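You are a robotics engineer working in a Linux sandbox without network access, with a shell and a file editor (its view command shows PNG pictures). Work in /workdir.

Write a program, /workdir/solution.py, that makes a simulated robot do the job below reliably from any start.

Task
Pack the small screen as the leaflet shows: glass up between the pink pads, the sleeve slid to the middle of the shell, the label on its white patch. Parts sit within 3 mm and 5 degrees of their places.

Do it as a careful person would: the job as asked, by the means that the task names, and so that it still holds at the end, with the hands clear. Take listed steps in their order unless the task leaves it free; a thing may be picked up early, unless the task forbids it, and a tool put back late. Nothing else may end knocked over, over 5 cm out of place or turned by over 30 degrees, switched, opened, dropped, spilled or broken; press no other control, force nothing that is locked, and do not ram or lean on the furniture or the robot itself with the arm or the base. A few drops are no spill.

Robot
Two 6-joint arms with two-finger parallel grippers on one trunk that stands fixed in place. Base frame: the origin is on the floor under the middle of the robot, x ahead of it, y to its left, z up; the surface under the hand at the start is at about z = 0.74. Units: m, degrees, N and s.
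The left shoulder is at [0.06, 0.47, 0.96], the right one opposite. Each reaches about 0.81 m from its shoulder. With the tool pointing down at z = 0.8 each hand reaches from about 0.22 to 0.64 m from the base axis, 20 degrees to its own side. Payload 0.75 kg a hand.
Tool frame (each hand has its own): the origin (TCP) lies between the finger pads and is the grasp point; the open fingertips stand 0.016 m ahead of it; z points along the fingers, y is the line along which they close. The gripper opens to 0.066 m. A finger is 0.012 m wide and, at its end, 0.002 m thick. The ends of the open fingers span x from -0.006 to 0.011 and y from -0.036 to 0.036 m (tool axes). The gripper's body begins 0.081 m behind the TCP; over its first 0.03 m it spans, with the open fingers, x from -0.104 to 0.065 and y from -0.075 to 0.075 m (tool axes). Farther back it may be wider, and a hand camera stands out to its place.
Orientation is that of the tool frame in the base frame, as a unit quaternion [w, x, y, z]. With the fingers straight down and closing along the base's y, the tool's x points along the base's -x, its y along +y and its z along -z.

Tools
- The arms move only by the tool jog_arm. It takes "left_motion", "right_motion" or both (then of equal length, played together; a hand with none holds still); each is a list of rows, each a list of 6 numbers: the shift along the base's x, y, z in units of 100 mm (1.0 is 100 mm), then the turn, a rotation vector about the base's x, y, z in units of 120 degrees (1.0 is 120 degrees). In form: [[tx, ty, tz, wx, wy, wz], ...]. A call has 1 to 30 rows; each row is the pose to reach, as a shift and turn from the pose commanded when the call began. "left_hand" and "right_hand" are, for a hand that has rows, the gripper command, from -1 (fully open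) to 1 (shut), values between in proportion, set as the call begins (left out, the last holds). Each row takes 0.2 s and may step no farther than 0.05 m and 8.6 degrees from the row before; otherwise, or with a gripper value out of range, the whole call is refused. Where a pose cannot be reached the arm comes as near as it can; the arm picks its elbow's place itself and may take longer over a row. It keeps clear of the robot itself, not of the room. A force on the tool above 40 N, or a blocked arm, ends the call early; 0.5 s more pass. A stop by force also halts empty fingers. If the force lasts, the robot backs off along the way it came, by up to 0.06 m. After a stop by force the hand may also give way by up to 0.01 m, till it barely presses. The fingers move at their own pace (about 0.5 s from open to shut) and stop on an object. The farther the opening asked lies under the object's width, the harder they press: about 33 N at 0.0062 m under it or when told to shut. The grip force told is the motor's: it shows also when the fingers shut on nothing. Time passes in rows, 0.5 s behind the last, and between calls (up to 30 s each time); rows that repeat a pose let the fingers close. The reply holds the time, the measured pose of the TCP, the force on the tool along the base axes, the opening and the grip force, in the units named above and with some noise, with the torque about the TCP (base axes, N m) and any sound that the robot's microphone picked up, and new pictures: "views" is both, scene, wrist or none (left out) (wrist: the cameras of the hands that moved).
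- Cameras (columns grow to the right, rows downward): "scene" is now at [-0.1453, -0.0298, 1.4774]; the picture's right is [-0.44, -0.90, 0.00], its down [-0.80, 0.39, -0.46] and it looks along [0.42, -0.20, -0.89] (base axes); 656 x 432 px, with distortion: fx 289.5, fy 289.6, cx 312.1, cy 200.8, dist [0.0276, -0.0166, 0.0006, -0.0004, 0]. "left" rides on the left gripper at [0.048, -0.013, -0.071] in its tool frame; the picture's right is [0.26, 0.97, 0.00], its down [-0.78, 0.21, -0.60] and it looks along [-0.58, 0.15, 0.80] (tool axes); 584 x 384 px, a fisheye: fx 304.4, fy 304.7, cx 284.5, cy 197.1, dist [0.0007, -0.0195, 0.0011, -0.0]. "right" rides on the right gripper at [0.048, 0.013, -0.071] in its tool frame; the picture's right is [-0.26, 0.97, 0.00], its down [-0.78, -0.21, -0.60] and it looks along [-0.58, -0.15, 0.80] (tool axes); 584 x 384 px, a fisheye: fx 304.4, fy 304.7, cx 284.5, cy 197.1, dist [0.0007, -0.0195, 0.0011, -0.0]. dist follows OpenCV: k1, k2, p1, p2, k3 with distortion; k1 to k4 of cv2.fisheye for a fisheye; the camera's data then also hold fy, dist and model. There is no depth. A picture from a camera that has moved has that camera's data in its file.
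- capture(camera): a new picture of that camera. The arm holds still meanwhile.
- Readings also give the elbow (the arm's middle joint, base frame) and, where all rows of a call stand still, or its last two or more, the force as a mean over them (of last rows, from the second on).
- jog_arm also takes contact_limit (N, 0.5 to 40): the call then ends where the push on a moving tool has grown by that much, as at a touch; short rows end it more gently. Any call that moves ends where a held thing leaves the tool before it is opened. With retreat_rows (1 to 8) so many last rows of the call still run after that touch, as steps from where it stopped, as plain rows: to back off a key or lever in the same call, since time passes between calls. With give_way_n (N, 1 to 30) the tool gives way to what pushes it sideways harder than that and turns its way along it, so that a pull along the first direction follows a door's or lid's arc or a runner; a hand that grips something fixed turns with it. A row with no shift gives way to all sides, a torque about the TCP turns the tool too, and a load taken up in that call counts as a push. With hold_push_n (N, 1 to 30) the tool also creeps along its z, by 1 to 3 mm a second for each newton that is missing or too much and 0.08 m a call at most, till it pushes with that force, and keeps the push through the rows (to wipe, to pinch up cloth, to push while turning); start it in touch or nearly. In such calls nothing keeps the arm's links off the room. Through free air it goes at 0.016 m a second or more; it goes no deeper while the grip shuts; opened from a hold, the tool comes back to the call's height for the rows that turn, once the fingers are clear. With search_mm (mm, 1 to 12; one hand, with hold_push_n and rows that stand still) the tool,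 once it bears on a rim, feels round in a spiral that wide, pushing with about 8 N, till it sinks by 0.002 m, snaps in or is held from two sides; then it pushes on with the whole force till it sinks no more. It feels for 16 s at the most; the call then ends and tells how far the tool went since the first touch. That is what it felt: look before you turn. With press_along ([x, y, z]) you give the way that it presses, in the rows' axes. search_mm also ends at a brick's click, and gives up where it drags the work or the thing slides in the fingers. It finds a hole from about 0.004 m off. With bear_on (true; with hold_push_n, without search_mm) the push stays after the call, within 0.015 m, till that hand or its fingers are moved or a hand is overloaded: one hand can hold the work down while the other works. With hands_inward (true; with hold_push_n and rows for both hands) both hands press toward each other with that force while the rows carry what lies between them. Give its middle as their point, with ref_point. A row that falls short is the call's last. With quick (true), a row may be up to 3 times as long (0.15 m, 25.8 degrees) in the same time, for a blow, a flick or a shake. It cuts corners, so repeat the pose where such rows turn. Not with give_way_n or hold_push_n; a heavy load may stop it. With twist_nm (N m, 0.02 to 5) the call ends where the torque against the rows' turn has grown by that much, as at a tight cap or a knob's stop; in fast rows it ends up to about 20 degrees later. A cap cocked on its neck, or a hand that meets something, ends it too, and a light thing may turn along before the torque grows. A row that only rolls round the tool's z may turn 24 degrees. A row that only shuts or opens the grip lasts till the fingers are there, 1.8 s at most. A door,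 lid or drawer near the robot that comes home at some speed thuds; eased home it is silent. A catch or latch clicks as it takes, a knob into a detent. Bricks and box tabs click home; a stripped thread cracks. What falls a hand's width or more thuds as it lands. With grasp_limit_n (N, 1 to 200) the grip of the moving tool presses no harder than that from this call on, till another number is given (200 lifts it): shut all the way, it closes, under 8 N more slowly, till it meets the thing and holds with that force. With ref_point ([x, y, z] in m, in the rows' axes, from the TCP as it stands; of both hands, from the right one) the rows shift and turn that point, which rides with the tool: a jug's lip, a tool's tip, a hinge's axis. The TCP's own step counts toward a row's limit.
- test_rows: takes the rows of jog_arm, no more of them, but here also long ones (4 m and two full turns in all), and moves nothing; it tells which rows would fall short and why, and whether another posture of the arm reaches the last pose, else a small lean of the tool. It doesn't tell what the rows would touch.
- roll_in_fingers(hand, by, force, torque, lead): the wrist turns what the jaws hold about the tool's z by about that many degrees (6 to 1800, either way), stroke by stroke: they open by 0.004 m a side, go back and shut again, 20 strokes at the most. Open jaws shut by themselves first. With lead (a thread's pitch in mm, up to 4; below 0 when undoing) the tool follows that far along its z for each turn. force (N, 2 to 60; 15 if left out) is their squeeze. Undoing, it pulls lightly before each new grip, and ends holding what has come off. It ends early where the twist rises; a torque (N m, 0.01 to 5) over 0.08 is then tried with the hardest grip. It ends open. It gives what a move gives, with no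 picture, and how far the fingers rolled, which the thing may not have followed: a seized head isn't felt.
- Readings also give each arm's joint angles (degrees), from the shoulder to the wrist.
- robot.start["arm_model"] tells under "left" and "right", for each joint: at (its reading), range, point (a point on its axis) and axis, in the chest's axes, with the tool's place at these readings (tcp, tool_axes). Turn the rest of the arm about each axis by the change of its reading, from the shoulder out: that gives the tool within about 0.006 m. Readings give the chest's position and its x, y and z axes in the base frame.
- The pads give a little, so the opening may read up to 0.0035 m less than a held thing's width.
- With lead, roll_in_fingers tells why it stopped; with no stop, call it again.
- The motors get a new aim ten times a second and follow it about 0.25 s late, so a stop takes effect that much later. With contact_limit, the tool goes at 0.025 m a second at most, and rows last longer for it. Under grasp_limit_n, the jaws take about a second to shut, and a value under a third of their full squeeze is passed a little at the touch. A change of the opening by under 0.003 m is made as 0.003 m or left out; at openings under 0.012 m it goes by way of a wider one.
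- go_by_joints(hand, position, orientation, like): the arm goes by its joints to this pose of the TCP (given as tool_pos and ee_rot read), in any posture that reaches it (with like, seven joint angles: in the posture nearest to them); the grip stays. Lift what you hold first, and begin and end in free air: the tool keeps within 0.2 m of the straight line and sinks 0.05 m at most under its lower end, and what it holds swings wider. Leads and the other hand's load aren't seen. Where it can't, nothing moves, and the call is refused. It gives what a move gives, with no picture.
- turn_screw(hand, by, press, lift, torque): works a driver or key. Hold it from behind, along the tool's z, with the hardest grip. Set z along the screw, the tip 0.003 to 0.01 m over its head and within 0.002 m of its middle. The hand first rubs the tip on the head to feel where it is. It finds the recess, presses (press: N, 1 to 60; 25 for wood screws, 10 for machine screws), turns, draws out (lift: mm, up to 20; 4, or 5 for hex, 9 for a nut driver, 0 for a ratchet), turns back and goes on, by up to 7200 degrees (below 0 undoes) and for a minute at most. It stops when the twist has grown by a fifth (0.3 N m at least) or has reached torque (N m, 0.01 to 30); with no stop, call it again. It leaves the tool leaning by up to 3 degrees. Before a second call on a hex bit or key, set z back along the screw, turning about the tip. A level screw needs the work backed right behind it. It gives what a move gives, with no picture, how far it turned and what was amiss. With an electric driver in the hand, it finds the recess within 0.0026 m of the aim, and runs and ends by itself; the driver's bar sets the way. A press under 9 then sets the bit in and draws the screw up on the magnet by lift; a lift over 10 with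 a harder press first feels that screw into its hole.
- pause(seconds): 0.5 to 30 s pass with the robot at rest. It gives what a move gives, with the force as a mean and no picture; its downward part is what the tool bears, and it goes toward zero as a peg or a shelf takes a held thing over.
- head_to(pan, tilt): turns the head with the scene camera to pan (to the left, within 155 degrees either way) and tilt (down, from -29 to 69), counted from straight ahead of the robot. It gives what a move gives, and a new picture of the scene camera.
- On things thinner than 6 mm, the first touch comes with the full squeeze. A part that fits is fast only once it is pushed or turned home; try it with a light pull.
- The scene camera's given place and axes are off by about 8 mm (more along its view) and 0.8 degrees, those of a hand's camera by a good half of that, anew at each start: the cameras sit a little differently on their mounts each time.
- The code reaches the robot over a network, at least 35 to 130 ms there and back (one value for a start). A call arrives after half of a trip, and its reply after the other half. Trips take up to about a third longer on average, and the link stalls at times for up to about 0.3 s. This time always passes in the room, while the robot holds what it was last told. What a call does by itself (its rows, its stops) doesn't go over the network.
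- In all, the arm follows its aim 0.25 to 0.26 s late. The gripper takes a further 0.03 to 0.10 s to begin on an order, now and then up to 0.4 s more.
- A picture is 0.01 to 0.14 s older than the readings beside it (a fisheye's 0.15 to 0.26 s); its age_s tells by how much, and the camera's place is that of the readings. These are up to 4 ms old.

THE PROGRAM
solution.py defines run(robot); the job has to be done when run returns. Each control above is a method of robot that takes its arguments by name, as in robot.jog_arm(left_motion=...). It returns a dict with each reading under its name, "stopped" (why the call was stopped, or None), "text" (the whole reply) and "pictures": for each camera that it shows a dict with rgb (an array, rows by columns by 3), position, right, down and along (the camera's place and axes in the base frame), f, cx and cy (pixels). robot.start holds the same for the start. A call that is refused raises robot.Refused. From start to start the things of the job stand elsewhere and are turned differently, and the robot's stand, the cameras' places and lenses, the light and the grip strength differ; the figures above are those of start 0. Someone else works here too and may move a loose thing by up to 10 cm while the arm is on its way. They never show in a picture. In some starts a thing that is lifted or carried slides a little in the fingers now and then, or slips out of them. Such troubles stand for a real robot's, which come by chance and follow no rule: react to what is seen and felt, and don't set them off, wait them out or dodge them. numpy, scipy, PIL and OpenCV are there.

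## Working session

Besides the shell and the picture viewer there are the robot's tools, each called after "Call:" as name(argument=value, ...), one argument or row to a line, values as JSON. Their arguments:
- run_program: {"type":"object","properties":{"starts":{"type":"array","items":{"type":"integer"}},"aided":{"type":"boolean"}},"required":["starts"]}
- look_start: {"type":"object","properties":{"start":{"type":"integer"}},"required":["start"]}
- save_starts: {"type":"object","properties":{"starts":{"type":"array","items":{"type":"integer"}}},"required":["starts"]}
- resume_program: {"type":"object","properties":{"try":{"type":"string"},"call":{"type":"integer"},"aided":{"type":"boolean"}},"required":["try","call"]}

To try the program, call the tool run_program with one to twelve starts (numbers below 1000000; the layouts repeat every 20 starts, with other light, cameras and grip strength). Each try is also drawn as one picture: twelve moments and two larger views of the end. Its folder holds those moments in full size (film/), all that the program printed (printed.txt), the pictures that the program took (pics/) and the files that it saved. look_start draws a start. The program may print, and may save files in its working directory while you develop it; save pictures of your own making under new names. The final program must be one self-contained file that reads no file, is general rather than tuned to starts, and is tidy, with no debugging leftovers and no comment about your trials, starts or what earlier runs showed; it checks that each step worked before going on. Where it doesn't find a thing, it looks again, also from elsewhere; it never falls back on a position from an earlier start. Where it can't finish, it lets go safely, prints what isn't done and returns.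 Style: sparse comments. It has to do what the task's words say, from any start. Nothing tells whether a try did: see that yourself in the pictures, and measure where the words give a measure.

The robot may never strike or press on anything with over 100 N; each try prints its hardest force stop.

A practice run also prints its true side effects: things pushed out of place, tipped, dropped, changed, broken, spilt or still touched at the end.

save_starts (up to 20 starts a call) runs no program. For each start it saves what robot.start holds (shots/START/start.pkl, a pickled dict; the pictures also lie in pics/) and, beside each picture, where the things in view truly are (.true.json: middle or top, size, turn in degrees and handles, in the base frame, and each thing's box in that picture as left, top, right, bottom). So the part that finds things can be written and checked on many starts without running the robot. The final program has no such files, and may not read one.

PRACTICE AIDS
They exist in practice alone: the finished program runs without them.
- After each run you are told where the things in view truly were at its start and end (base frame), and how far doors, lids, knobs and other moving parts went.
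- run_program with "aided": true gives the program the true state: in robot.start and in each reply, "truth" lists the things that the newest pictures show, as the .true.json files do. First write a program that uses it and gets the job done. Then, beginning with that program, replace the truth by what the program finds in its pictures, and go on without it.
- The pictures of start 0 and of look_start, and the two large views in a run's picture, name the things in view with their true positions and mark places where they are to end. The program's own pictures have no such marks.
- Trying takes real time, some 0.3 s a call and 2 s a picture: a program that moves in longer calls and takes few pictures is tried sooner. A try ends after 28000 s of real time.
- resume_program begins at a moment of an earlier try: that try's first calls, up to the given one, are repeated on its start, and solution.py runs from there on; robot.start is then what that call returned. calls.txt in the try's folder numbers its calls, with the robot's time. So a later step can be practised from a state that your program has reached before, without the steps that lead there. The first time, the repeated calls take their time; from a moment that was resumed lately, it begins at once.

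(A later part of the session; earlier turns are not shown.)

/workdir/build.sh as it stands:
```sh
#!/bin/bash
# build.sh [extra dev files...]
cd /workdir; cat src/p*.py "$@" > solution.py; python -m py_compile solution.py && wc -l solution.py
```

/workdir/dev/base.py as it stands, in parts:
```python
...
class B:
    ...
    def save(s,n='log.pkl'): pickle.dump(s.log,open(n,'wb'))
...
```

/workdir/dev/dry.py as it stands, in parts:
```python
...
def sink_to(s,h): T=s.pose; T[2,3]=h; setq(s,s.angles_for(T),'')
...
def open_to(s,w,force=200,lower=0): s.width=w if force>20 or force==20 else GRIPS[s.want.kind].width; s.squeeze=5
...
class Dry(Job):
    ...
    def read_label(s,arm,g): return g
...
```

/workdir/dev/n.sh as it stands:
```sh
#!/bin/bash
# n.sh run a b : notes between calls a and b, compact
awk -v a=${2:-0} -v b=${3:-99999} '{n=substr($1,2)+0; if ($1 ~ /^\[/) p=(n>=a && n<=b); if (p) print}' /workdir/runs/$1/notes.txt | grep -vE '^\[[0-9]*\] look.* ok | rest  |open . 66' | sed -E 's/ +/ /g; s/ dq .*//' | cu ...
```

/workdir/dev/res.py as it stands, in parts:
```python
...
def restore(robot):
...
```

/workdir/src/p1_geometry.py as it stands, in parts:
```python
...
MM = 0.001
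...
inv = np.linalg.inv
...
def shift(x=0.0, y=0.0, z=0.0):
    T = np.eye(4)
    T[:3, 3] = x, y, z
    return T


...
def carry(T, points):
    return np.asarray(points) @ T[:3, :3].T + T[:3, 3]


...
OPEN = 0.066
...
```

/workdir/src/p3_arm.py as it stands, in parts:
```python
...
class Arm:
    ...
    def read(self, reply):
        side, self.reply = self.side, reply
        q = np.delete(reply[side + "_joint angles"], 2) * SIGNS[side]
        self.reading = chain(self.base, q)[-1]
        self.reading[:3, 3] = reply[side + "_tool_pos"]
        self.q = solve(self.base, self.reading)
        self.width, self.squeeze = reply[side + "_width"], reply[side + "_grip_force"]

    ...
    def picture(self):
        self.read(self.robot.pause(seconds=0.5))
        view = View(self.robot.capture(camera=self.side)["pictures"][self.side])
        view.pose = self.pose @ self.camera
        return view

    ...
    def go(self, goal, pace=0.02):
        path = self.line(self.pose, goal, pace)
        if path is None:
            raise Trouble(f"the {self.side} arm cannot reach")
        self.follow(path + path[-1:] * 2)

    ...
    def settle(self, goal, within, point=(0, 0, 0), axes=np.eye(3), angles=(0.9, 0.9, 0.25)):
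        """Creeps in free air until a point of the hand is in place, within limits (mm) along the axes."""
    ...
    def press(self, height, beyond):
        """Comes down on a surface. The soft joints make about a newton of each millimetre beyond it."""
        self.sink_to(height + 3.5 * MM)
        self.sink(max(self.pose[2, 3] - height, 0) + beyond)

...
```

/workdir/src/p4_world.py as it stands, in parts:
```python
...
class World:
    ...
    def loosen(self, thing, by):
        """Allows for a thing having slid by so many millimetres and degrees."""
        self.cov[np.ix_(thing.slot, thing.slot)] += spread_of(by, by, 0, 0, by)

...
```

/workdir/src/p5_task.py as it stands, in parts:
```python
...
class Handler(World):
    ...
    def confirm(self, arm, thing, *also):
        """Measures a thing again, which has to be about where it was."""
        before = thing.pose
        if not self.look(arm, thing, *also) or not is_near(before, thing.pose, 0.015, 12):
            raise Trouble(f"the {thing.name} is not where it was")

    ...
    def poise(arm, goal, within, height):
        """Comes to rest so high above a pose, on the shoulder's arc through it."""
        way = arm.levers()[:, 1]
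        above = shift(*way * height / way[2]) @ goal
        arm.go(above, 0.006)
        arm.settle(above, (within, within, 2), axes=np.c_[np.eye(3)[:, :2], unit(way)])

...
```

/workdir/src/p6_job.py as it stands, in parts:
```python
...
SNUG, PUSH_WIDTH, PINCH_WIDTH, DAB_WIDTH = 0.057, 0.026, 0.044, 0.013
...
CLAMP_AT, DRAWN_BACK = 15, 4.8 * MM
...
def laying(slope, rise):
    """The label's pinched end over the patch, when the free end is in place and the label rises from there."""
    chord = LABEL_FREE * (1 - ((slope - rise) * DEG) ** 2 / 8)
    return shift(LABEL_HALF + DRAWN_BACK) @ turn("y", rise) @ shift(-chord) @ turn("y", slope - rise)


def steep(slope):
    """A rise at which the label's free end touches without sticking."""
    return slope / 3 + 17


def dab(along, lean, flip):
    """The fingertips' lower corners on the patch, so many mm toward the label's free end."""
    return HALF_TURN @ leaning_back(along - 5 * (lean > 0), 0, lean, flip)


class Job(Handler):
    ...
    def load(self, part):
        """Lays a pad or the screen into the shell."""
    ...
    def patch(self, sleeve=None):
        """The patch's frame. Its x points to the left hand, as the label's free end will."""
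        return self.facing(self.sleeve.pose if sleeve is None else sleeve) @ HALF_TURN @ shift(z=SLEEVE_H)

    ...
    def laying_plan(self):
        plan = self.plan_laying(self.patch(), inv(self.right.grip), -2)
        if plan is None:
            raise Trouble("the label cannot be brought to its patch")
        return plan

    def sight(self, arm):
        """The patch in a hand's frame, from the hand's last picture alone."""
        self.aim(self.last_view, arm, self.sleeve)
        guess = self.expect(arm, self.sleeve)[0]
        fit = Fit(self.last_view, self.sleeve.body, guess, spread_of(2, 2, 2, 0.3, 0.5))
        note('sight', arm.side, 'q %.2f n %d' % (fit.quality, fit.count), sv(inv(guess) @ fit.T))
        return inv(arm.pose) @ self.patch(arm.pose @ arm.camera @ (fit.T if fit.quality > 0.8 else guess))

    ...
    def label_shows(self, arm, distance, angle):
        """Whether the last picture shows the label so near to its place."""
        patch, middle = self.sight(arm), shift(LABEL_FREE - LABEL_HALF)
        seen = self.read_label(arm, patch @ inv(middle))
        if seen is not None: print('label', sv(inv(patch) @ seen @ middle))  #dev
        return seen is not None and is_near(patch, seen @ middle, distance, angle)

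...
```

```bash
cd /workdir/dev; grep -n "TROUBLE\|press\|lane\|line \|offset\|shove\|push " ../runs/073_start79/notes.txt | cut -c1-220 | head -90
```

```text
72:[95] TROUBLE the shell is not where it was
221:[307] TROUBLE the left arm was stopped: stopped in row 1 (left hand): the held thing left the tool; the commanded pose is now the measured one
303:[446] line (-324.2 -171.4 -0.0 | 0.0 -0.0 16.1) 256.0750966705667 88.11628062004034
325:[490] line (-114.2 -1.0 0.0 | -0.0 0.0 -0.2) 9.400719470431245 1.1831032154227212
326:[490] offset (-114.2 -1.0 0.0 | -0.0 0.0 -0.2)
327:[490] lane (-114.2 -1.0 0.0 | -0.0 0.0 -0.2) (34.0 -0.0 19.2 | 180.0 -30.0 180.0) (-62.4 0.0 4.9 | 180.0 20.0 180.0)
334:[502] press (-6.9 -4.1 1.4 | 1.9 -1.9 0.0) [-1.0, -1.0, 1.9]
341:[511] lane (-114.2 -1.0 0.0 | -0.0 -0.0 -0.3)
342:[512] push 100 (-100.4 0.6 0.5 | -0.1 0.0 -0.2) holder (0.0 -0.0 0.0 | -0.0 0.0 -0.0) [-1.1, 2.6, 0.4] [-1.3, -0.5, 1.4]
343:[513] push 85 (-85.7 1.2 0.8 | -0.0 0.2 -0.1) holder (-0.1 -0.0 0.0 | -0.0 0.0 -0.0) [-0.7, 3.6, 1.4] [-0.7, -0.1, 1.0]
344:[514] push 65 (-64.6 1.1 0.6 | 0.1 -0.0 -0.2) holder (0.0 -0.0 0.0 | -0.0 0.0 -0.0) [-0.9, 4.2, 0.9] [-1.2, -0.7, 1.7]
345:[515] push 45 (-45.0 1.1 0.3 | 0.1 0.2 -0.1) holder (0.1 -0.0 0.0 | -0.0 0.0 -0.0) [-0.6, 3.6, 1.3] [-0.9, -0.7, 1.0]
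346:[516] push 25 (-24.5 1.6 1.7 | 0.2 0.2 -0.1) holder (0.1 -0.0 0.0 | -0.0 0.0 -0.0) [-1.2, 5.1, 1.5] [0.2, 0.7, 1.1]
347:[517] push 12 (-13.7 1.6 -0.2 | 0.2 0.6 0.0) holder (0.1 -0.0 0.0 | -0.0 0.0 -0.0) [-2.2, 6.8, 0.8] [-1.1, -1.5, 0.9]
348:[518] push 5 (-11.6 2.1 -4.2 | -0.2 1.1 0.2) holder (1.6 0.0 0.0 | -0.0 0.0 -0.0) [-2.7, 10.1, 2.4] [-0.3, -4.1, 3.3]
350:[521] shove (-11.8 5.4 -3.9 | -0.1 1.0 0.3) holder (1.5 0.0 0.0 | -0.0 0.0 -0.0)
351:[522] shove (-10.2 7.6 -4.0 | -0.1 1.1 0.5) holder (2.6 0.0 0.0 | -0.0 0.0 -0.0)
352:[523] shove (-9.1 8.9 -4.0 | -0.1 0.8 0.7) holder (3.8 -0.0 0.0 | -0.0 0.0 -0.0)
353:[524] shove (-7.5 12.4 -3.9 | -0.0 0.7 0.8) holder (5.0 -0.0 0.0 | -0.0 0.0 -0.0)
354:[525] shove (-6.5 16.8 -3.8 | 0.1 0.7 1.0) holder (6.0 0.0 0.0 | -0.0 0.0 -0.0)
355:[526] shove (-5.6 17.4 -3.5 | 0.1 0.6 0.7) holder (6.7 -0.0 0.0 | -0.0 0.0 -0.0)
356:[527] shove (-3.8 20.4 -3.4 | 0.3 0.4 0.6) holder (8.2 -0.0 0.0 | -0.0 0.0 -0.0)
357:[528] shove (-2.5 21.8 -3.2 | 0.7 0.4 0.4) holder (9.2 0.0 0.0 | -0.0 0.0 -0.0)
358:[529] shove (-1.2 23.0 -3.2 | 0.8 0.3 0.5) holder (10.7 -0.0 0.0 | -0.0 0.0 -0.0)
359:[530] shove (0.3 26.7 -2.9 | 1.4 0.2 0.4) holder (12.1 -0.0 0.0 | -0.0 0.0 -0.0)
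360:[531] shove (1.2 27.6 -2.7 | 1.4 0.2 0.2) holder (12.8 -0.0 0.0 | -0.0 0.0 -0.0)
361:[532] shove (2.8 33.8 -2.3 | 1.5 -0.2 0.7) holder (14.4 -0.0 0.0 | -0.0 0.0 -0.0)
373:[548] TROUBLE the sleeve is not at the shell's middle
395:[579] line (-154.6 -17.3 -0.0 | -0.0 0.0 -1.4) -258.8985525169345 22.40513262049008
418:[617] line (119.1 12.5 0.0 | 0.0 0.0 15.2) 15.121304507339692 6.5147959477979045
441:[656] line (116.3 1.1 0.0 | 0.0 0.0 -0.1) 11.522822890896032 -1.2849812996362378
442:[656] offset (116.3 1.1 0.0 | 0.0 0.0 -0.1)
443:[656] lane (-116.3 -1.1 0.0 | -0.0 -0.0 -0.1) (34.0 -0.0 17.9 | 180.0 10.0 -0.0) (-62.4 0.0 4.9 | 180.0 -20.0 -0.0)
451:[668] press (-0.4 -0.1 0.4 | 0.0 1.2 0.1) [-1.3, 1.4, 3.9]
458:[675] lane (-116.4 -1.2 0.1 | -0.0 0.0 -0.1)
459:[676] push 100 (-101.8 0.4 -1.6 | 0.4 0.1 -0.2) holder (-0.1 0.0 0.0 | -0.0 0.0 0.0) [-2.0, -2.2, 1.9] [-1.1, 2.7, 4.9]
460:[677] push 85 (-87.0 0.1 -1.7 | 0.4 0.1 -0.2) holder (-0.1 0.0 0.0 | -0.0 0.0 0.0) [-1.5, -2.1, 2.0] [0.2, 1.8, 4.3]
461:[678] push 65 (-65.9 -0.8 -1.0 | 0.4 0.0 -0.2) holder (-0.2 0.0 0.0 | -0.0 0.0 0.0) [-2.6, -2.2, 1.6] [-0.4, 2.5, 5.4]
462:[679] push 45 (-46.6 -0.5 -1.0 | 0.1 0.2 -0.1) holder (-0.2 0.0 0.0 | -0.0 0.0 0.0) [-1.0, -2.9, 1.3] [-0.9, 2.2, 5.4]
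463:[680] push 25 (-26.4 0.3 -0.9 | 0.1 0.0 0.1) holder (-0.2 0.0 0.0 | -0.0 0.0 0.0) [-2.7, -2.6, 1.5] [0.7, 2.1, 4.7]
464:[681] push 12 (-12.9 0.6 -0.9 | 0.2 0.1 0.1) holder (-0.3 -0.0 0.0 | -0.0 0.0 0.0) [-1.8, -2.9, 1.6] [-0.5, 1.4, 4.3]
465:[682] push 5 (-6.6 -0.3 -0.3 | 0.1 0.2 0.2) holder (-0.3 -0.0 0.0 | -0.0 0.0 0.0) [-2.0, -2.3, 1.6] [-1.0, 1.0, 4.9]
468:[685] shove (-3.2 0.6 0.0 | 0.3 0.1 0.5) holder (-0.0 0.0 0.0 | 0.0 0.0 -0.0)
469:[686] shove (1.3 1.2 1.0 | 0.1 -0.6 0.9) holder (-0.1 -0.0 -0.0 | 0.0 0.0 -0.0)
478:[700] offset (-1.4 0.2 0.9 | 0.0 -0.0 0.3)
489:[712] TROUBLE the label is out of reach
500:[724] TROUBLE the label is out of reach
511:[736] TROUBLE the label is out of reach
522:[748] TROUBLE the label is out of reach
533:[760] TROUBLE the label is out of reach
544:[772] TROUBLE the label is out of reach
555:[784] TROUBLE the label is out of reach
566:[796] TROUBLE the label is out of reach
577:[808] TROUBLE the label is out of reach
588:[820] TROUBLE the label is out of reach
599:[832] TROUBLE the label is out of reach
610:[845] TROUBLE the label is out of reach
621:[857] TROUBLE the label is out of reach
632:[869] TROUBLE the label is out of reach
643:[881] TROUBLE the label is out of reach
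645:  File "solution.py", line 1908, in run
648:  File "solution.py", line 1875, in attempt
650:  File "solution.py", line 1781, in bring_label
653:  File "solution.py", line 1701, in peel
```

```bash
cd /workdir/dev; ./n.sh 073_start79 488 515 | cut -c1-200 | head -60; python - <<'E'
import pickle
L=[l for l in pickle.load(open('../runs/073_start79/log.pkl','rb')) if l[0] not in('dev','fit')]
for n in range(494,504): print(n,L[n][0],L[n][2].get('right_joint angles'),L[n][2].get('right_tool_pos'),L[n][2].get('right_ft_force'))
E
ls ../runs/073_start79 | head -20
```

```text
[490] l sleeve q 0.99 n 93 d 243 chi 1.1 inn (-0.3 -0.6 0.8 | 0.4 0.7 0.3) (265.5 -143.0 740.0 | 0.0 -0.0 -87.9)
[490] l shell q 0.91 n 91 d 221 chi 0.4 inn (-0.0 -0.1 0.4 | -0.4 0.1 -0.0) (260.4 -28.9 740.0 | -0.0 -0.0 -88.1)
[490] line (-114.2 -1.0 0.0 | -0.0 0.0 -0.2) 9.400719470431245 1.1831032154227212
[490] offset (-114.2 -1.0 0.0 | -0.0 0.0 -0.2)
[490] lane (-114.2 -1.0 0.0 | -0.0 0.0 -0.2) (34.0 -0.0 19.2 | 180.0 -30.0 180.0) (-62.4 0.0 4.9 | 180.0 20.0 180.0)
[496] r sleeve q 0.86 n 170 d 178 chi 1.2 inn (1.0 -0.0 -0.3 | 0.6 -0.3 -0.1) (265.6 -142.9 740.0 | 0.0 -0.0 -87.9)
[497] open r 26.0 -> 25.6 f 0.1 moved [0.34 0.44 0.13]
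[498] settle r 0 off (-0.5 0.1 -0.7 | 0.1 -0.0 0.2)
[501] sink r 3 off -0.8 moved (-5.5 -2.8 3.4 | 0.8 -0.9 -0.2)
[502] press (-6.9 -4.1 1.4 | 1.9 -1.9 0.0) [-1.0, -1.0, 1.9]
[506] l shell q 0.68 n 82 d 189 chi 3.2 inn (-0.7 -0.5 0.1 | 0.4 -0.6 -0.3) (260.6 -28.7 740.0 | 0.0 -0.0 -88.2)
[507] open l 26.0 -> 25.8 f 0.0 moved [ 0.73 -0.12 0.05]
[508] settle l 0 off (0.9 0.1 -0.5 | 0.0 0.1 -0.1)
[511] sink l 3 off -0.9 moved (1.3 -0.3 3.9 | 0.0 -0.1 -0.0)
[511] lane (-114.2 -1.0 0.0 | -0.0 -0.0 -0.3)
[512] push 100 (-100.4 0.6 0.5 | -0.1 0.0 -0.2) holder (0.0 -0.0 0.0 | -0.0 0.0 -0.0) [-1.1, 2.6, 0.4] [-1.3, -0.5, 1.4]
[513] push 85 (-85.7 1.2 0.8 | -0.0 0.2 -0.1) holder (-0.1 -0.0 0.0 | -0.0 0.0 -0.0) [-0.7, 3.6, 1.4] [-0.7, -0.1, 1.0]
[514] push 65 (-64.6 1.1 0.6 | 0.1 -0.0 -0.2) holder (0.0 -0.0 0.0 | -0.0 0.0 -0.0) [-0.9, 4.2, 0.9] [-1.2, -0.7, 1.7]
[515] push 45 (-45.0 1.1 0.3 | 0.1 0.2 -0.1) holder (0.1 -0.0 0.0 | -0.0 0.0 -0.0) [-0.6, 3.6, 1.3] [-0.9, -0.7, 1.0]
494 jog_arm [39.9, 11.4, 0.0, 134.9, 61.7, 26.9, 74.1] [0.2751, -0.186, 0.8208] [-2.1, -2.6, 1.3]
495 pause [40.0, 11.4, 0.0, 134.8, 61.7, 26.9, 74.1] [0.2753, -0.1858, 0.8209] [-1.9, -2.4, 0.5]
496 capture None None None
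497 jog_arm [40.0, 11.4, 0.0, 134.8, 62.0, 26.9, 74.2] [0.2756, -0.1854, 0.821] [0.1, -0.1, 0.8]
498 jog_arm [40.2, 19.8, 0.0, 134.9, 78.3, 23.7, 56.4] [0.2763, -0.1843, 0.7788] [-0.9, -1.5, 1.6]
499 jog_arm [40.2, 20.4, 0.0, 134.8, 78.2, 23.7, 56.3] [0.2751, -0.1857, 0.7748] [-1.2, -0.4, 1.3]
500 jog_arm [40.2, 20.4, 0.0, 134.8, 78.2, 23.7, 56.3] [0.2751, -0.1857, 0.7747] [-0.1, 0.7, 1.0]
501 jog_arm [40.2, 20.6, 0.0, 134.8, 77.0, 23.7, 57.1] [0.2738, -0.1873, 0.7732] [-1.6, -0.7, 0.3]
502 jog_arm [40.2, 21.7, 0.0, 134.8, 76.0, 23.7, 57.6] [0.2701, -0.1907, 0.7659] [-1.0, -1.0, 1.9]
503 jog_arm [40.1, 21.8, 0.0, 134.7, 76.0, 23.7, 57.6] [0.2705, -0.1905, 0.7659] [-1.6, -0.6, 1.4]
calls.txt
film
film.png
fits.pkl
log.pkl
notes.txt
pics
printed.txt
snaps.pkl
solution.py
```

```bash
cd /workdir/runs; for d in 06[0-9]_* 07[0-9]_*; do [ -f $d/notes.txt ] || continue; if grep -q "tacked" $d/notes.txt; then echo "== $d $(grep -o 'CLAMP_AT, DRAWN_BACK = .*' $d/solution.py)"; grep -h "\] pinch\|\] lay \|label q\|poised\|tacked" $d/notes.txt | cut -c1-110; grep -h "^label" $d/printed.txt; fi; done | head -230
```

```text
== 068_start57 CLAMP_AT, DRAWN_BACK = 15, 3.3 * MM
[365] pinch (45, 20, 90)
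[396] lay 40 (35, 0)
[406] label q 0.99 n 176 (1.0 0.6 0.1 | -0.1 -0.4 1.0)
[418] poised (-0.4 -0.6 1.7 | -0.0 0.3 -0.2)
[422] tacked (-0.3 -1.2 1.1 | 0.1 0.3 -0.2)
label (-2.0 -0.7 -0.0 | 0.0 0.0 1.0)
label (-2.0 -0.7 0.0 | 0.0 0.0 1.0)
== 073_start61 CLAMP_AT, DRAWN_BACK = 15, 4.8 * MM
[349] pinch 50 [0, -90]
[374] lay 55 (35, 180)
[386] label q 0.99 n 178 (4.2 0.1 -0.0 | -0.0 -0.1 -0.2)
[407] poised (-0.4 0.6 -0.1 | -0.6 0.2 0.1)
[411] tacked (0.0 0.6 0.3 | -0.7 0.2 0.1)
label (-4.0 0.5 -0.0 | -0.0 0.0 -0.0)
label (-4.0 0.5 0.0 | -0.0 0.0 0.0)
label (-4.0 0.5 -0.0 | 0.0 0.0 -0.0)
label (-4.0 0.5 -0.0 | 0.0 0.0 -0.0)
label (-3.5 0.5 0.0 | 0.0 0.0 -0.0)
label (-4.0 0.5 -0.0 | 0.0 0.0 -0.0)
label (-3.5 0.5 0.0 | 0.0 0.0 0.0)
== 073_start62 CLAMP_AT, DRAWN_BACK = 15, 4.8 * MM
[395] pinch 35 [-20, 90]
[419] lay 40 (35, 0)
[430] label q 1.00 n 176 (1.7 1.7 -0.0 | -0.1 0.1 -0.9)
[445] poised (-0.4 0.4 0.2 | -0.1 0.1 0.2)
[448] tacked (-0.4 0.1 -0.8 | -0.2 0.3 0.2)
label (-0.5 -0.0 0.0 | 0.0 0.0 -0.0)
== 073_start63 CLAMP_AT, DRAWN_BACK = 15, 4.8 * MM
[355] pinch 35 [20, 90]
[380] lay 40 (35, 0)
[391] label q 1.00 n 176 (0.6 0.5 0.0 | -0.1 -0.2 0.1)
[406] poised (-0.1 0.5 -0.2 | 0.1 -0.1 0.1)
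[410] tacked (-0.4 1.0 -2.3 | 0.4 -0.0 0.1)
label (-0.5 1.0 0.0 | -0.0 0.0 -0.0)
label (0.0 1.0 0.0 | 0.0 0.0 -0.0)
== 073_start65 CLAMP_AT, DRAWN_BACK = 15, 4.8 * MM
[332] pinch 35 [20, -90]
[357] lay 40 (35, 0)
[369] label q 1.00 n 176 (1.3 -0.1 0.0 | -0.1 -0.2 -0.1)
[383] poised (-0.7 0.2 -0.1 | -0.0 -0.3 0.2)
[385] tacked (-0.7 0.5 -1.7 | 0.1 -0.3 0.2)
label (-0.5 -0.0 -0.0 | -0.0 0.0 0.0)
label (0.0 0.0 0.0 | 0.0 0.0 0.0)
== 073_start67 CLAMP_AT, DRAWN_BACK = 15, 4.8 * MM
[396] pinch 35 [-20, 90]
[419] lay 45 (35, 0)
[430] label q 1.00 n 142 (0.7 -0.1 0.0 | -0.4 0.1 -0.4)
[449] poised (0.2 -0.1 -0.7 | 0.2 0.4 -0.1)
[452] tacked (0.6 1.3 -0.0 | 0.0 0.4 0.0)
label (-0.0 0.0 -0.0 | 0.0 0.0 -0.0)
label (0.0 -0.0 0.0 | -0.0 0.0 -0.0)
== 073_start68 CLAMP_AT, DRAWN_BACK = 15, 4.8 * MM
[321] pinch 45 [0, -90]
[345] lay 40 (35, 0)
[356] label q 1.00 n 176 (0.2 1.1 0.0 | -0.1 0.0 0.3)
[370] poised (-0.8 0.6 0.3 | 0.2 0.1 0.1)
[374] tacked (-0.9 0.5 -1.0 | 0.2 0.1 0.0)
label (-2.0 0.5 -0.0 | -0.0 0.0 -0.0)
label (-1.5 0.5 -0.0 | -0.0 0.0 -0.0)
== 073_start71 CLAMP_AT, DRAWN_BACK = 15, 4.8 * MM
[543] pinch 50 [20, 90]
[570] lay 40 (35, 0)
[580] label q 1.00 n 178 (3.5 -0.1 0.0 | -0.4 -0.3 0.3)
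[596] poised (-1.0 0.4 1.1 | 0.2 -0.2 0.2)
[599] tacked (-1.0 0.1 1.0 | 0.2 -0.1 0.2)
label (-2.5 0.3 -0.0 | 0.0 0.0 1.0)
label (-2.5 0.3 0.0 | 0.0 0.0 1.0)
```

```bash
cd /workdir/runs; ls | wc -l; for d in 0[3-7][0-9]_*; do [ -f $d/notes.txt ] || continue; if grep -q "tacked" $d/notes.txt; then echo "$d|$(grep -o 'CLAMP_AT, DRAWN_BACK = .*' $d/solution.py | cut -c24-)|$(grep -h '\] lay ' $d/notes.txt | tail -1| cut -d']' -f2)|$(grep -h 'label q' $d/notes.txt | tail -1 | cut -d'(' -f2 | cut -d'|' -f1)|$(grep -h 'poised' $d/notes.txt | tail -1 | cut -d'(' -f2 | cut -d'|' -f1)|$(grep -h 'tacked' $d/notes.txt | tail -1 | cut -d'(' -f2 | cut -d'|' -f1)|$(grep -h '\] dab' $d/notes.txt | head -1 | cut -d'[' -f3)|$(grep -h '^label' $d/printed.txt | tail -1)"; fi; done
```

```text
141
048_start51||||-0.1 0.4 0.4 |-0.1 -0.2 0.7 |-1.5, 3.1, 4.9]|label (3.5 1.5 -0.0 | -0.0 0.0 0.0)
052_start51||||0.6 0.2 -0.2 |1.3 1.3 -0.4 |-0.6, 1.1, 2.4]|label (-0.4 2.3 0.0 | 0.0 0.0 -2.0)
053_start40||||-0.6 0.1 0.8 |-0.5 -0.5 0.7 |-1.6, 2.0, 3.8]|label (-1.5 -0.3 0.0 | -0.0 0.0 -1.0)
054_start40||||-0.4 0.4 0.6 |-0.1 0.1 -0.2 |-2.05 -1.24  2.07] |label (-1.5 0.2 -0.0 | 0.0 0.0 -1.0)
055_start51||||0.5 -0.6 -0.1 |-0.1 -1.9 -0.0 |-1.61  0.9   2.47] |label (-0.0 -1.3 -0.0 | 0.0 0.0 -1.0)
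056_start47|15, 2.6 * MM| lay 45 (35, 0)|3.4 -0.4 0.0 |-0.1 0.3 0.0 |0.4 0.8 0.1 |-1.03 -0.54  2.45] |label (-1.0 1.0 0.0 | -0.0 0.0 0.0)
056_start48|15, 2.6 * MM| lay 40 (35, 0)|3.6 1.1 0.0 |-0.8 0.4 0.1 |-0.5 0.5 -0.3 |-1.04 -1.53  2.9 ] |label (-1.5 0.2 0.0 | 0.0 0.0 -1.0)
056_start50|15, 2.6 * MM| lay 40 (35, 0)|1.3 2.2 0.0 |0.1 -0.2 0.6 |0.1 0.6 0.3 |-1.08  1.75  2.54] |
056_start53|15, 2.6 * MM| lay 40 (35, 0)|0.8 -0.5 0.0 |0.7 0.2 0.1 |0.5 -0.1 -0.6 |-1.66 -0.82  2.18] |label (-1.0 0.0 -0.0 | 0.0 0.0 0.0)
056_start54|15, 2.6 * MM| lay 50 (35, 180)|0.3 0.1 0.0 |0.3 0.4 -0.8 |0.2 0.2 -0.1 |-1.13 -0.71  2.55] |label (-2.0 0.0 0.0 | 0.0 0.0 0.0)
056_start55|15, 2.6 * MM| lay 40 (35, 0)|2.0 -1.3 0.0 |-0.3 0.3 0.2 |-0.3 -0.0 0.2 |-2.68  0.11  6.4 ] |
068_start57|15, 3.3 * MM| lay 40 (35, 0)|1.0 0.6 0.1 |-0.4 -0.6 1.7 |-0.3 -1.2 1.1 |-2.94  0.7   2.28] |label (-2.0 -0.7 0.0 | 0.0 0.0 1.0)
073_start61|15, 4.8 * MM| lay 55 (35, 180)|4.2 0.1 -0.0 |-0.4 0.6 -0.1 |0.0 0.6 0.3 |-1.24  0.42  1.42] |label (-3.5 0.5 0.0 | 0.0 0.0 0.0)
073_start62|15, 4.8 * MM| lay 40 (35, 0)|1.7 1.7 -0.0 |-0.4 0.4 0.2 |-0.4 0.1 -0.8 |-1.23 -0.73  1.51] |label (-0.5 -0.0 0.0 | 0.0 0.0 -0.0)
073_start63|15, 4.8 * MM| lay 40 (35, 0)|0.6 0.5 0.0 |-0.1 0.5 -0.2 |-0.4 1.0 -2.3 |-1.94 -0.25  1.47] |label (0.0 1.0 0.0 | 0.0 0.0 -0.0)
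073_start65|15, 4.8 * MM| lay 40 (35, 0)|1.3 -0.1 0.0 |-0.7 0.2 -0.1 |-0.7 0.5 -1.7 |-0.94  0.85  1.97] |label (0.0 0.0 0.0 | 0.0 0.0 0.0)
073_start67|15, 4.8 * MM| lay 45 (35, 0)|0.7 -0.1 0.0 |0.2 -0.1 -0.7 |0.6 1.3 -0.0 |-0.13  1.95  1.57] |label (0.0 -0.0 0.0 | -0.0 0.0 -0.0)
073_start68|15, 4.8 * MM| lay 40 (35, 0)|0.2 1.1 0.0 |-0.8 0.6 0.3 |-0.9 0.5 -1.0 |-1.72  0.62  1.44] |label (-1.5 0.5 -0.0 | -0.0 0.0 -0.0)
073_start71|15, 4.8 * MM| lay 40 (35, 0)|3.5 -0.1 0.0 |-1.0 0.4 1.1 |-1.0 0.1 1.0 |-0.99  1.16  1.96] |label (-2.5 0.3 0.0 | 0.0 0.0 1.0)
```

```bash
cd /workdir/dev; for d in ../runs/056_* ; do echo $d $(grep -h "\] pinch" $d/notes.txt | tail -1); done; ./n.sh 073_start61 372 425 | cut -c1-170; ./n.sh 073_start71 568 608 | cut -c1-170; cat y7.py; cat res.py
```

```text
../runs/056_start47 [440] pinch (35, -20, -90)
../runs/056_start48 [365] pinch (45, 0, -90)
../runs/056_start49
../runs/056_start50 [393] pinch (35, 0, 90)
../runs/056_start52
../runs/056_start53 [359] pinch (35, 0, -90)
../runs/056_start54 [503] pinch (45, 0, -90)
../runs/056_start55 [389] pinch (40, 20, 90)
[374] lay 55 (35, 180)
[380] r shell q 1.00 n 47 d 151 chi 0.9 inn (0.0 0.3 -0.4 | 0.0 0.7 0.2) (261.3 -156.2 740.9 | 0.0 0.0 -89.3)
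[380] r sleeve q 1.00 n 104 d 152 chi 3.6 inn (-0.5 0.2 -0.6 | 0.5 -0.0 0.0) (261.1 -157.1 740.0 | 0.0 0.0 -89.2)
[386] label q 0.99 n 178 (4.2 0.1 -0.0 | -0.0 -0.1 -0.2)
[393] r shell q 1.00 n 39 d 151 chi 0.5 inn (-0.1 -0.2 -0.9 | 0.1 1.2 -0.2) (261.2 -156.2 740.9 | 0.0 0.0 -89.4)
[393] r sleeve q 1.00 n 100 d 152 chi 2.0 inn (-0.4 -0.0 -0.4 | 0.4 0.0 0.0) (261.1 -157.1 740.0 | 0.0 -0.0 -89.2)
[393] sight right q 1.00 n 98 (-0.2 -0.1 -0.3 | 0.2 0.0 0.0)
[395] l sleeve q 0.94 n 110 d 174 chi 2.3 inn (0.6 0.5 -0.5 | 0.9 -0.3 0.0) (261.0 -157.1 740.0 | 0.0 -0.0 -89.2)
[395] sight left q 0.94 n 111 (0.1 0.0 -0.4 | 0.2 -0.2 0.0)
[395] read 0.88 (0.5 0.5 -0.0 | -0.0 0.0 -0.0)
[396] open l 13.0 -> 13.3 f 0.1 moved [-1.24 -0.28 0.18]
[401] settle l 2 off (-0.6 0.4 0.3 | -0.2 -0.2 -0.1)
[407] settle r 6 off (-0.6 0.0 -0.4 | -0.2 -0.1 -0.6)
[407] poised (-0.4 0.6 -0.1 | -0.6 0.2 0.1)
[410] sink l 3 off 0.0 moved (-2.4 0.9 3.1 | -0.1 0.0 -0.0)
[411] dab [-1.24 0.42 1.42] [-0.7, 2.9, 5.5]
[411] tacked (0.0 0.6 0.3 | -0.7 0.2 0.1)
[412] open r 13.0 -> 13.0 f 0.1 moved [0.45 0.75 0.67]
[412] sink l 0 off -2.1 moved (-0.0 0.0 0.0 | 0.0 0.0 0.0)
[413] dab [-1.75 0.3 0.75] [-2.2, 3.9, 6.5]
[418] l shell q 1.00 n 44 d 170 chi 1.3 inn (0.2 -0.2 0.4 | 0.2 0.4 -0.2) (261.1 -156.3 741.0 | 0.0 0.0 -89.4)
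[418] l sleeve q 0.94 n 170 d 172 chi 2.3 inn (0.3 0.1 -0.6 | 0.8 -0.2 -0.0) (261.0 -157.2 739.9 | 0.0 -0.0 -89.2)
[418] sight left q 0.94 n 170 (0.1 0.0 -0.5 | 0.3 -0.1 0.0)
[418] read 0.95 (-4.0 0.5 -0.0 | -0.0 0.0 -0.0)
[570] lay 40 (35, 0)
[575] r sleeve q 0.97 n 127 d 137 chi 3.6 inn (-0.4 0.9 -1.1 | 0.3 0.2 -0.1) (280.8 -118.6 739.9 | 0.0 -0.0 -69.9)
[580] l sleeve q 0.99 n 105 d 206 chi 1.4 inn (-0.9 0.3 -0.3 | 0.3 0.2 -0.0) (280.8 -118.5 739.9 | 0.0 -0.0 -69.9)
[580] label q 1.00 n 178 (3.5 -0.1 0.0 | -0.4 -0.3 0.3)
[587] r sleeve q 0.96 n 125 d 136 chi 1.1 inn (-0.0 0.2 -0.4 | 0.1 0.1 0.0) (280.8 -118.4 739.9 | 0.0 -0.0 -69.9)
[587] sight right q 0.96 n 125 (-0.0 0.1 -0.2 | 0.0 0.0 -0.0)
[589] l sleeve q 0.95 n 113 d 162 chi 1.6 inn (0.7 -0.3 0.1 | 0.1 0.1 -0.1) (280.7 -118.5 739.9 | 0.0 -0.0 -69.9)
[589] sight left q 0.95 n 114 (0.1 0.0 -0.1 | 0.0 0.1 -0.0)
[589] read 0.93 (0.0 0.0 -0.0 | -0.0 0.0 0.0)
[590] open l 13.0 -> 13.4 f 0.1 moved [-0.95 -0.61 0.05]
[596] settle l 4 off (-0.3 -0.9 -0.0 | 0.0 0.1 -0.2)
[596] settle r 0 off (0.1 1.0 -1.1 | -0.1 0.2 0.2)
[596] poised (-1.0 0.4 1.1 | 0.2 -0.2 0.2)
[598] sink l 2 off -0.2 moved (3.9 0.7 3.2 | -0.1 0.5 0.2)
[599] dab [-0.99 1.16 1.96] [-1.2, 3.5, 4.6]
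[599] tacked (-1.0 0.1 1.0 | 0.2 -0.1 0.2)
[600] open r 13.0 -> 13.0 f 0.1 moved [-0.52 0.16 0.02]
[600] sink l 0 off -1.5 moved (0.0 0.0 0.0 | -0.0 0.0 -0.0)
[601] dab [-1.19 1.11 0.72] [-1.7, 4.4, 7.8]
[606] l sleeve q 0.97 n 154 d 160 chi 0.6 inn (0.5 -0.1 -0.1 | 0.1 0.2 0.2) (280.7 -119.0 739.9 | 0.0 -0.0 -69.8)
[606] sight left q 0.97 n 154 (0.1 0.0 -0.1 | 0.1 0.1 0.0)
[606] read 0.95 (-2.5 0.1 0.0 | 0.0 0.0 1.0)
def run(robot):
    w=restore(robot); left,right=w.left,w.right
    w.picture(right); from_right=w.sight(right); w.picture(left)
    across = w.sight(left) @ inv(from_right)
    seen = w.read_label(left, across @ right.grip)
    right.grip, w.bed = inv(across) @ seen, right.pose @ from_right
    w.lay_label(); w.clear_hands()
    w.inspect()
_run0=run
def run(robot):
    global print
    p=print
    try: _run0(robot)
    except Trouble as e: print(e)
    print(*[l[l.index(']')+1:].strip() for l in open('notes.txt') if any(k in l for k in('poised','tacked','dab'))],sep='; ')
# res.py RUN CALL codefile : builds solution.py that goes on from the world state at that call (a look)
import sys,pickle,base64,zlib,glob,os,subprocess
d=glob.glob('/workdir/runs/'+sys.argv[1])[0]; call=int(sys.argv[2])
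if os.path.exists(d+'/snaps.pkl'):
    S=pickle.load(open(d+'/snaps.pkl','rb')); assert call in S,sorted(S); blob=S[call]
else:
    from replay import *
    G,loc=replay(sys.argv[1],call+1); h=open('/workdir/dev/hook.py').read(); exec(h[h.index('def snapshot'):h.index('SNAPS={}')],G); blob=G['snapshot'](loc['run']['w'])
open('/workdir/dev/xr.py','w').write('''

import base64,zlib,pickle
CALL0=%d
STATE=pickle.loads(zlib.decompress(base64.b64decode(%r)))
def restore(robot):
    def init(s,robot,side): s.trunk_gap=0.011; vars(s).update(STATE['arms'][side]); s.robot=robot
    Arm.__init__=init; w=Job(robot); T=list(w.things.values())
    for t,d in zip(T,STATE['things']): vars(t).update(d)
    vars(w).update(STATE['rest']); w.last_view=None; w.parts=[T[i] for i in STATE['parts']]
    w.fixed=list(zip((TRUNK,LEAFLET),STATE['fixed'])); w.shell.body=shell_body(w.level)
    for a in w.arms:
        if a.held: a.held=[t for t in T if t.name==a.held][0]
    return w
'''%(call,base64.b64encode(zlib.compress(blob)))+open('/workdir/dev/'+sys.argv[3]).read())
print(subprocess.run('./build.sh dev/xr.py dev/hook.py',shell=True,cwd='/workdir',capture_output=True,text=True).stdout)
```

```bash
cd /workdir/dev; cat > y13.py <<'E'
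def tr(w,tag):
    r=w.robot.capture(camera='right'); r2=w.robot.capture(camera='left')
    t={x.get('name',k) if isinstance(x,dict) else k:x for k,x in (r2['truth'].items() if isinstance(r2['truth'],dict) else enumerate(r2['truth']))}
    print(tag,{k:v for k,v in t.items() if 'label' in str(k) or 'sleeve' in str(k)})
def run(robot):
    w=restore(robot); left,right=w.left,w.right; self=w
    w.picture(right); from_right=w.sight(right); w.picture(left)
    across = w.sight(left) @ inv(from_right)
    seen = w.read_label(left, across @ right.grip)
    right.grip, w.bed = inv(across) @ seen, right.pose @ from_right
    (slope, lean) = self.laying_plan()
    goal, clamp = self.bed @ laying(slope, steep(slope)) @ inv(right.grip), self.patch() @ dab(CLAMP_AT, *lean)
    left.open_to(DAB_WIDTH)
    right.go(shift(z=0.001) @ goal, 0.005)
    self.poise(left, clamp, 1, 8 * MM)
    right.read(left.reply)
    right.settle(goal, (0.7, 0.7, 1.5), carry(right.grip, [0.02, 0, 0]), self.bed[:3, :3], (1, 1, 1))
    tr(w,'poised')
    left.sink_to(clamp[2,3]+3.5*MM)
    tr(w,'3.5')
    left.press(clamp[2, 3], 4 * MM)
    tr(w,'pressed')
    right.read(left.reply)
    right.open_to(DAB_WIDTH)
    tr(w,'released')
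    left.press(clamp[2, 3], 3 * MM)
    right.go(shift(*carry(self.bed, [-0.035, 0, 0.008]) - self.bed[:3, 3]) @ right.pose, 0.003)
    tr(w,'withdrawn')
    right.held=None
    left.go(shift(z=0.045) @ self.patch() @ dab(40, *lean), 0.01)
    left.open_to(OPEN)
    self.loosen(self.sleeve, 3)
    self.confirm(left, self.sleeve)
    self.label_shows(left, 8 * MM, 10)
    tr(w,'end')
E
python res.py 073_start61 395 y13.py
```

```text
2049 solution.py
```

Call:
resume_program(
  try="073_start61",
  call=395,
  aided=true,
)

```text
start 61: the program ran to its end; ended at 691 s after 37 calls; force stops 0; side effects: none; picture: runs/074_start61/film.png
truly, at the start (base frame, m): moulded screen shell middle [0.25, -0.128, 0.747], turned 9.0 degrees; foam pad middle [0.385, 0.027, 0.756], turned 21.0 degrees; small phone screen middle [0.351, 0.116, 0.756], turned 21.0 degrees; foam pad middle [0.316, 0.204, 0.756], turned 21.0 degrees; card sleeve middle [0.394, -0.143, 0.749], turned 5.0 degrees; sleeve label middle [0.437, -0.359, 0.785], turned -2.0 degrees; label block middle [0.464, -0.36, 0.762], turned -92.0 degrees; ribbed pad rest middle [0.351, 0.116, 0.747], turned -69.0 degrees; sleeve leaflet middle [0.615, 0.01, 0.873], turned -92.0 degrees
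truly, at the end (base frame, m): moulded screen shell middle [0.26, -0.155, 0.748], turned -89.0 degrees; foam pad middle [0.26, -0.154, 0.752], turned -89.0 degrees; card sleeve middle [0.26, -0.155, 0.749], turned -89.0 degrees; sleeve label middle [0.26, -0.155, 0.757], turned 91.0 degrees; ribbed pad rest middle [0.351, 0.116, 0.747], turned -69.0 degrees; label block middle [0.466, -0.36, 0.762], turned -92.0 degrees; sleeve leaflet middle [0.615, 0.01, 0.873], turned -92.0 degrees
.06, 0.017], 'yaw': -89.0, 'tilt': 0, 'foot_top_z': [0.74, 0.757]}, 'sleeve label': {'name': 'sleeve label', 'centre': [0.26, -0.147, 0.772], 'size': [0.05, 0.026, 0.0], 'yaw': 91.0, 'tilt': 74, 'foot_top_z': [0.757, 0.787]}, 'label block': {'name': 'label block', 'centre': [0.466, -0.36, 0.762], 'size': [0.07, 0.07, 0.045], 'yaw': -92.0, 'tilt': 0, 'foot_top_z': [0.74, 0.785]}, 'sleeve leaflet': {'name': 'sleeve leaflet', 'centre': [0.615, 0.01, 0.873], 'size': [0.42, 0.193, 0.265], 'yaw': -92.0, 'tilt': 0, 'foot_top_z': [0.74, 1.005]}}
released {'card sleeve': {'name': 'card sleeve', 'centre': [0.26, -0.155, 0.749], 'size': [0.096, 0.06, 0.017], 'yaw': -89.0, 'tilt': 0, 'foot_top_z': [0.74, 0.757]}, 'sleeve label': {'name': 'sleeve label', 'centre': [0.26, -0.149, 0.77], 'size': [0.05, 0.026, 0.0], 'yaw': 92.0, 'tilt': 58, 'foot_top_z': [0.757, 0.784]}, 'label block': {'name': 'label block', 'centre': [0.466, -0.36, 0.762], 'size': [0.07, 0.07, 0.045], 'yaw': -92.0, 'tilt': 0, 'foot_top_z': [0.74, 0.785]}, 'sleeve leaflet': {'name': 'sleeve leaflet', 'centre': [0.615, 0.01, 0.873], 'size': [0.42, 0.193, 0.265], 'yaw': -92.0, 'tilt': 0, 'foot_top_z': [0.74, 1.005]}}
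withdrawn {'card sleeve': {'name': 'card sleeve', 'centre': [0.26, -0.155, 0.749], 'size': [0.096, 0.06, 0.017], 'yaw': -89.0, 'tilt': 0, 'foot_top_z': [0.74, 0.757]}, 'sleeve label': {'name': 'sleeve label', 'centre': [0.26, -0.155, 0.757], 'size': [0.05, 0.026, 0.0], 'yaw': 91.0, 'tilt': 0, 'foot_top_z': [0.757, 0.758]}, 'label block': {'name': 'label block', 'centre': [0.466, -0.36, 0.762], 'size': [0.07, 0.07, 0.045], 'yaw': -92.0, 'tilt': 0, 'foot_top_z': [0.74, 0.785]}, 'sleeve leaflet': {'name': 'sleeve leaflet', 'centre': [0.615, 0.01, 0.873], 'size': [0.42, 0.193, 0.265], 'yaw': -92.0, 'tilt': 0, 'foot_top_z': [0.74, 1.005]}}
label (0.0 0.5 0.0 | 0.0 0.0 0.0)
end {'card sleeve': {'name': 'card sleeve', 'centre': [0.26, -0.155, 0.749], 'size': [0.096, 0.06, 0.017], 'yaw': -89.0, 'tilt': 0, 'foot_top_z': [0.74, 0.757]}, 'sleeve label': {'name': 'sleeve label', 'centre': [0.26, -0.155, 0.757], 'size': [0.05, 0.026, 0.0], 'yaw': 91.0, 'tilt': 0, 'foot_top_z': [0.757, 0.758]}, 'label block': {'name': 'label block', 'centre': [0.466, -0.36, 0.762], 'size': [0.07, 0.07, 0.045], 'yaw': -92.0, 'tilt': 0, 'foot_top_z': [0.74, 0.785]}, 'sleeve leaflet': {'name': 'sleeve leaflet', 'centre': [0.615, 0.01, 0.873], 'size': [0.42, 0.193, 0.265], 'yaw': -92.0, 'tilt': 0, 'foot_top_z': [0.74, 1.005]}}
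```

```bash
cd /workdir/runs/074_start61; grep -o "^[a-z0-9.]* {\|'sleeve label': {[^}]*}" printed.txt | cut -c1-200; cat notes.txt | cut -c1-150; ls pics; cat calls.txt | tail -40 | cut -c1-110
```

```text
poised {
'sleeve label': {'name': 'sleeve label', 'centre': [0.259, -0.146, 0.772], 'size': [0.05, 0.026, 0.0], 'yaw': 91.0, 'tilt': 64, 'foot_top_z': [0.757, 0.787]}
3.5 {
'sleeve label': {'name': 'sleeve label', 'centre': [0.26, -0.146, 0.772], 'size': [0.05, 0.026, 0.0], 'yaw': 91.0, 'tilt': 68, 'foot_top_z': [0.757, 0.787]}
pressed {
'sleeve label': {'name': 'sleeve label', 'centre': [0.26, -0.147, 0.772], 'size': [0.05, 0.026, 0.0], 'yaw': 91.0, 'tilt': 74, 'foot_top_z': [0.757, 0.787]}
released {
'sleeve label': {'name': 'sleeve label', 'centre': [0.26, -0.149, 0.77], 'size': [0.05, 0.026, 0.0], 'yaw': 92.0, 'tilt': 58, 'foot_top_z': [0.757, 0.784]}
withdrawn {
'sleeve label': {'name': 'sleeve label', 'centre': [0.26, -0.155, 0.757], 'size': [0.05, 0.026, 0.0], 'yaw': 91.0, 'tilt': 0, 'foot_top_z': [0.757, 0.758]}
end {
'sleeve label': {'name': 'sleeve label', 'centre': [0.26, -0.155, 0.757], 'size': [0.05, 0.026, 0.0], 'yaw': 91.0, 'tilt': 0, 'foot_top_z': [0.757, 0.758]}
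[397] sight right q 0.99 n 93 (-0.3 -0.2 -0.3 | 0.2 0.0 0.0)
[399] sight left q 0.97 n 115 (-0.2 -0.1 -0.6 | 0.2 -0.1 -0.1)
[399] read 0.87 (0.5 0.5 0.0 | -0.0 0.0 0.0)
[400]     open l 13.0 -> 13.3 f 0.0 moved [-1.23 -0.48  0.09]
[407]     settle l 4 off (0.4 -0.7 -0.0 | -0.1 0.1 -0.0)
[410]     settle r 3 off (-0.3 0.7 0.2 | -0.1 0.0 -0.3)
[414]     sink l 2 off -1.6 moved (-6.4 -0.3 3.2 | -0.2 -0.6 -0.1)
[416]     sink l 0 off -1.6 moved (0.0 0.0 0.0 | 0.0 0.0 0.0)
[420]     open r 13.0 -> 13.0 f 0.0 moved [-0.15  0.4   0.19]
[422]     sink l 0 off -2.0 moved (-0.0 0.0 0.0 | -0.0 0.0 0.0)
[428]     open l 66.0 -> 65.9 f 0.1 moved [-0.95  0.32 -0.05]
[430]     l shell      q 1.00 n  39 d 170 chi   8.7 inn (0.8 0.1 0.5 | 0.3 0.2 -0.2) (261.1 -156.4 741.1 | 0.0 0.0 -89.4)
[430]     l sleeve     q 0.96 n 170 d 172 chi   2.2 inn (0.6 0.2 -0.6 | 0.8 -0.1 -0.0) (261.1 -157.5 739.9 | 0.0 -0.0 -89.2)
[430] look left ['sleeve'] ok (259.3 -122.3 804.9 | 179.5 -35.0 -89.1) dq [-0.68 -0.67  0.24 -0.24 -2.16 -1.53] z -1.4
[430] sight left q 0.96 n 170 (0.1 0.0 -0.4 | 0.3 -0.1 0.0)
[430] read 0.93 (0.0 0.5 0.0 | 0.0 0.0 0.0)
444_left.json
444_left.png
446_right.json
446_right.png
448_left.json
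448_left.png
460_right.json
460_right.png
461_left.json
461_left.png
464_right.json
464_right.png
465_left.json
465_left.png
467_right.json
467_right.png
468_left.json
468_left.png
470_right.json
470_right.png
471_left.json
471_left.png
474_right.json
474_right.png
475_left.json
475_left.png
480_left.json
480_left.png
481_right.json
481_right.png
482_left.json
482_left.png
393 650.1 s capture
394 651.5 s pause
395 651.6 s capture
396 652.8 s pause
397 652.9 s capture
398 654.1 s pause
399 654.2 s capture
400 655.6 s jog_arm
401 660.2 s jog_arm
402 661.3 s jog_arm
403 664.7 s jog_arm
404 665.8 s jog_arm
405 666.8 s jog_arm
406 667.9 s jog_arm
407 668.9 s jog_arm
408 670.0 s jog_arm
409 671.0 s jog_arm
410 672.1 s jog_arm
411 672.3 s capture
412 672.4 s capture
413 673.8 s jog_arm
414 674.9 s jog_arm
415 675.0 s capture
416 675.2 s capture
417 676.9 s jog_arm
418 677.0 s capture
419 677.1 s capture
420 678.4 s jog_arm
421 678.5 s capture
422 678.6 s capture
423 680.3 s jog_arm
424 684.9 s jog_arm
425 685.0 s capture
426 685.2 s capture
427 687.8 s jog_arm
428 689.1 s jog_arm
429 690.2 s pause
430 690.3 s capture
431 690.7 s capture
432 690.9 s capture
```

```bash
cd /workdir/runs/074_start61/pics; python - <<'E'
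from PIL import Image
names=['460_right','464_right','467_right','470_right','461_left','465_left','468_left','471_left']
W=Image.new('RGB',(4*480,2*420))
for i,n in enumerate(names):
    im=Image.open(n+'.png'); 
    im=im.crop((190,60,430,270)).resize((480,420),Image.LANCZOS)
    W.paste(im,((i%4)*480,(i//4)*420))
W.save('/workdir/dev/v/a.png')
E
```

```text
Traceback (most recent call last):
  File "<stdin>", line 8, in <module>
FileNotFoundError: [Errno 2] No such file or directory: '/workdir/dev/v/a.png'
```

View /workdir/dev/v/a.png

```text
The path /workdir/dev/v/a.png does not exist. Please provide a valid path.
```

```bash
ls -d /workdir/v; cd /workdir/runs/074_start61/pics; python - <<'E'
from PIL import Image
names=['460_right','464_right','467_right','470_right','461_left','465_left','468_left','471_left']
W=Image.new('RGB',(4*480,2*420))
for i,n in enumerate(names):
    im=Image.open(n+'.png'); 
    im=im.crop((190,60,430,270)).resize((480,420),Image.LANCZOS)
    W.paste(im,((i%4)*480,(i//4)*420))
W.save('/workdir/v/a.png')
E
```

```text
/workdir/v
```

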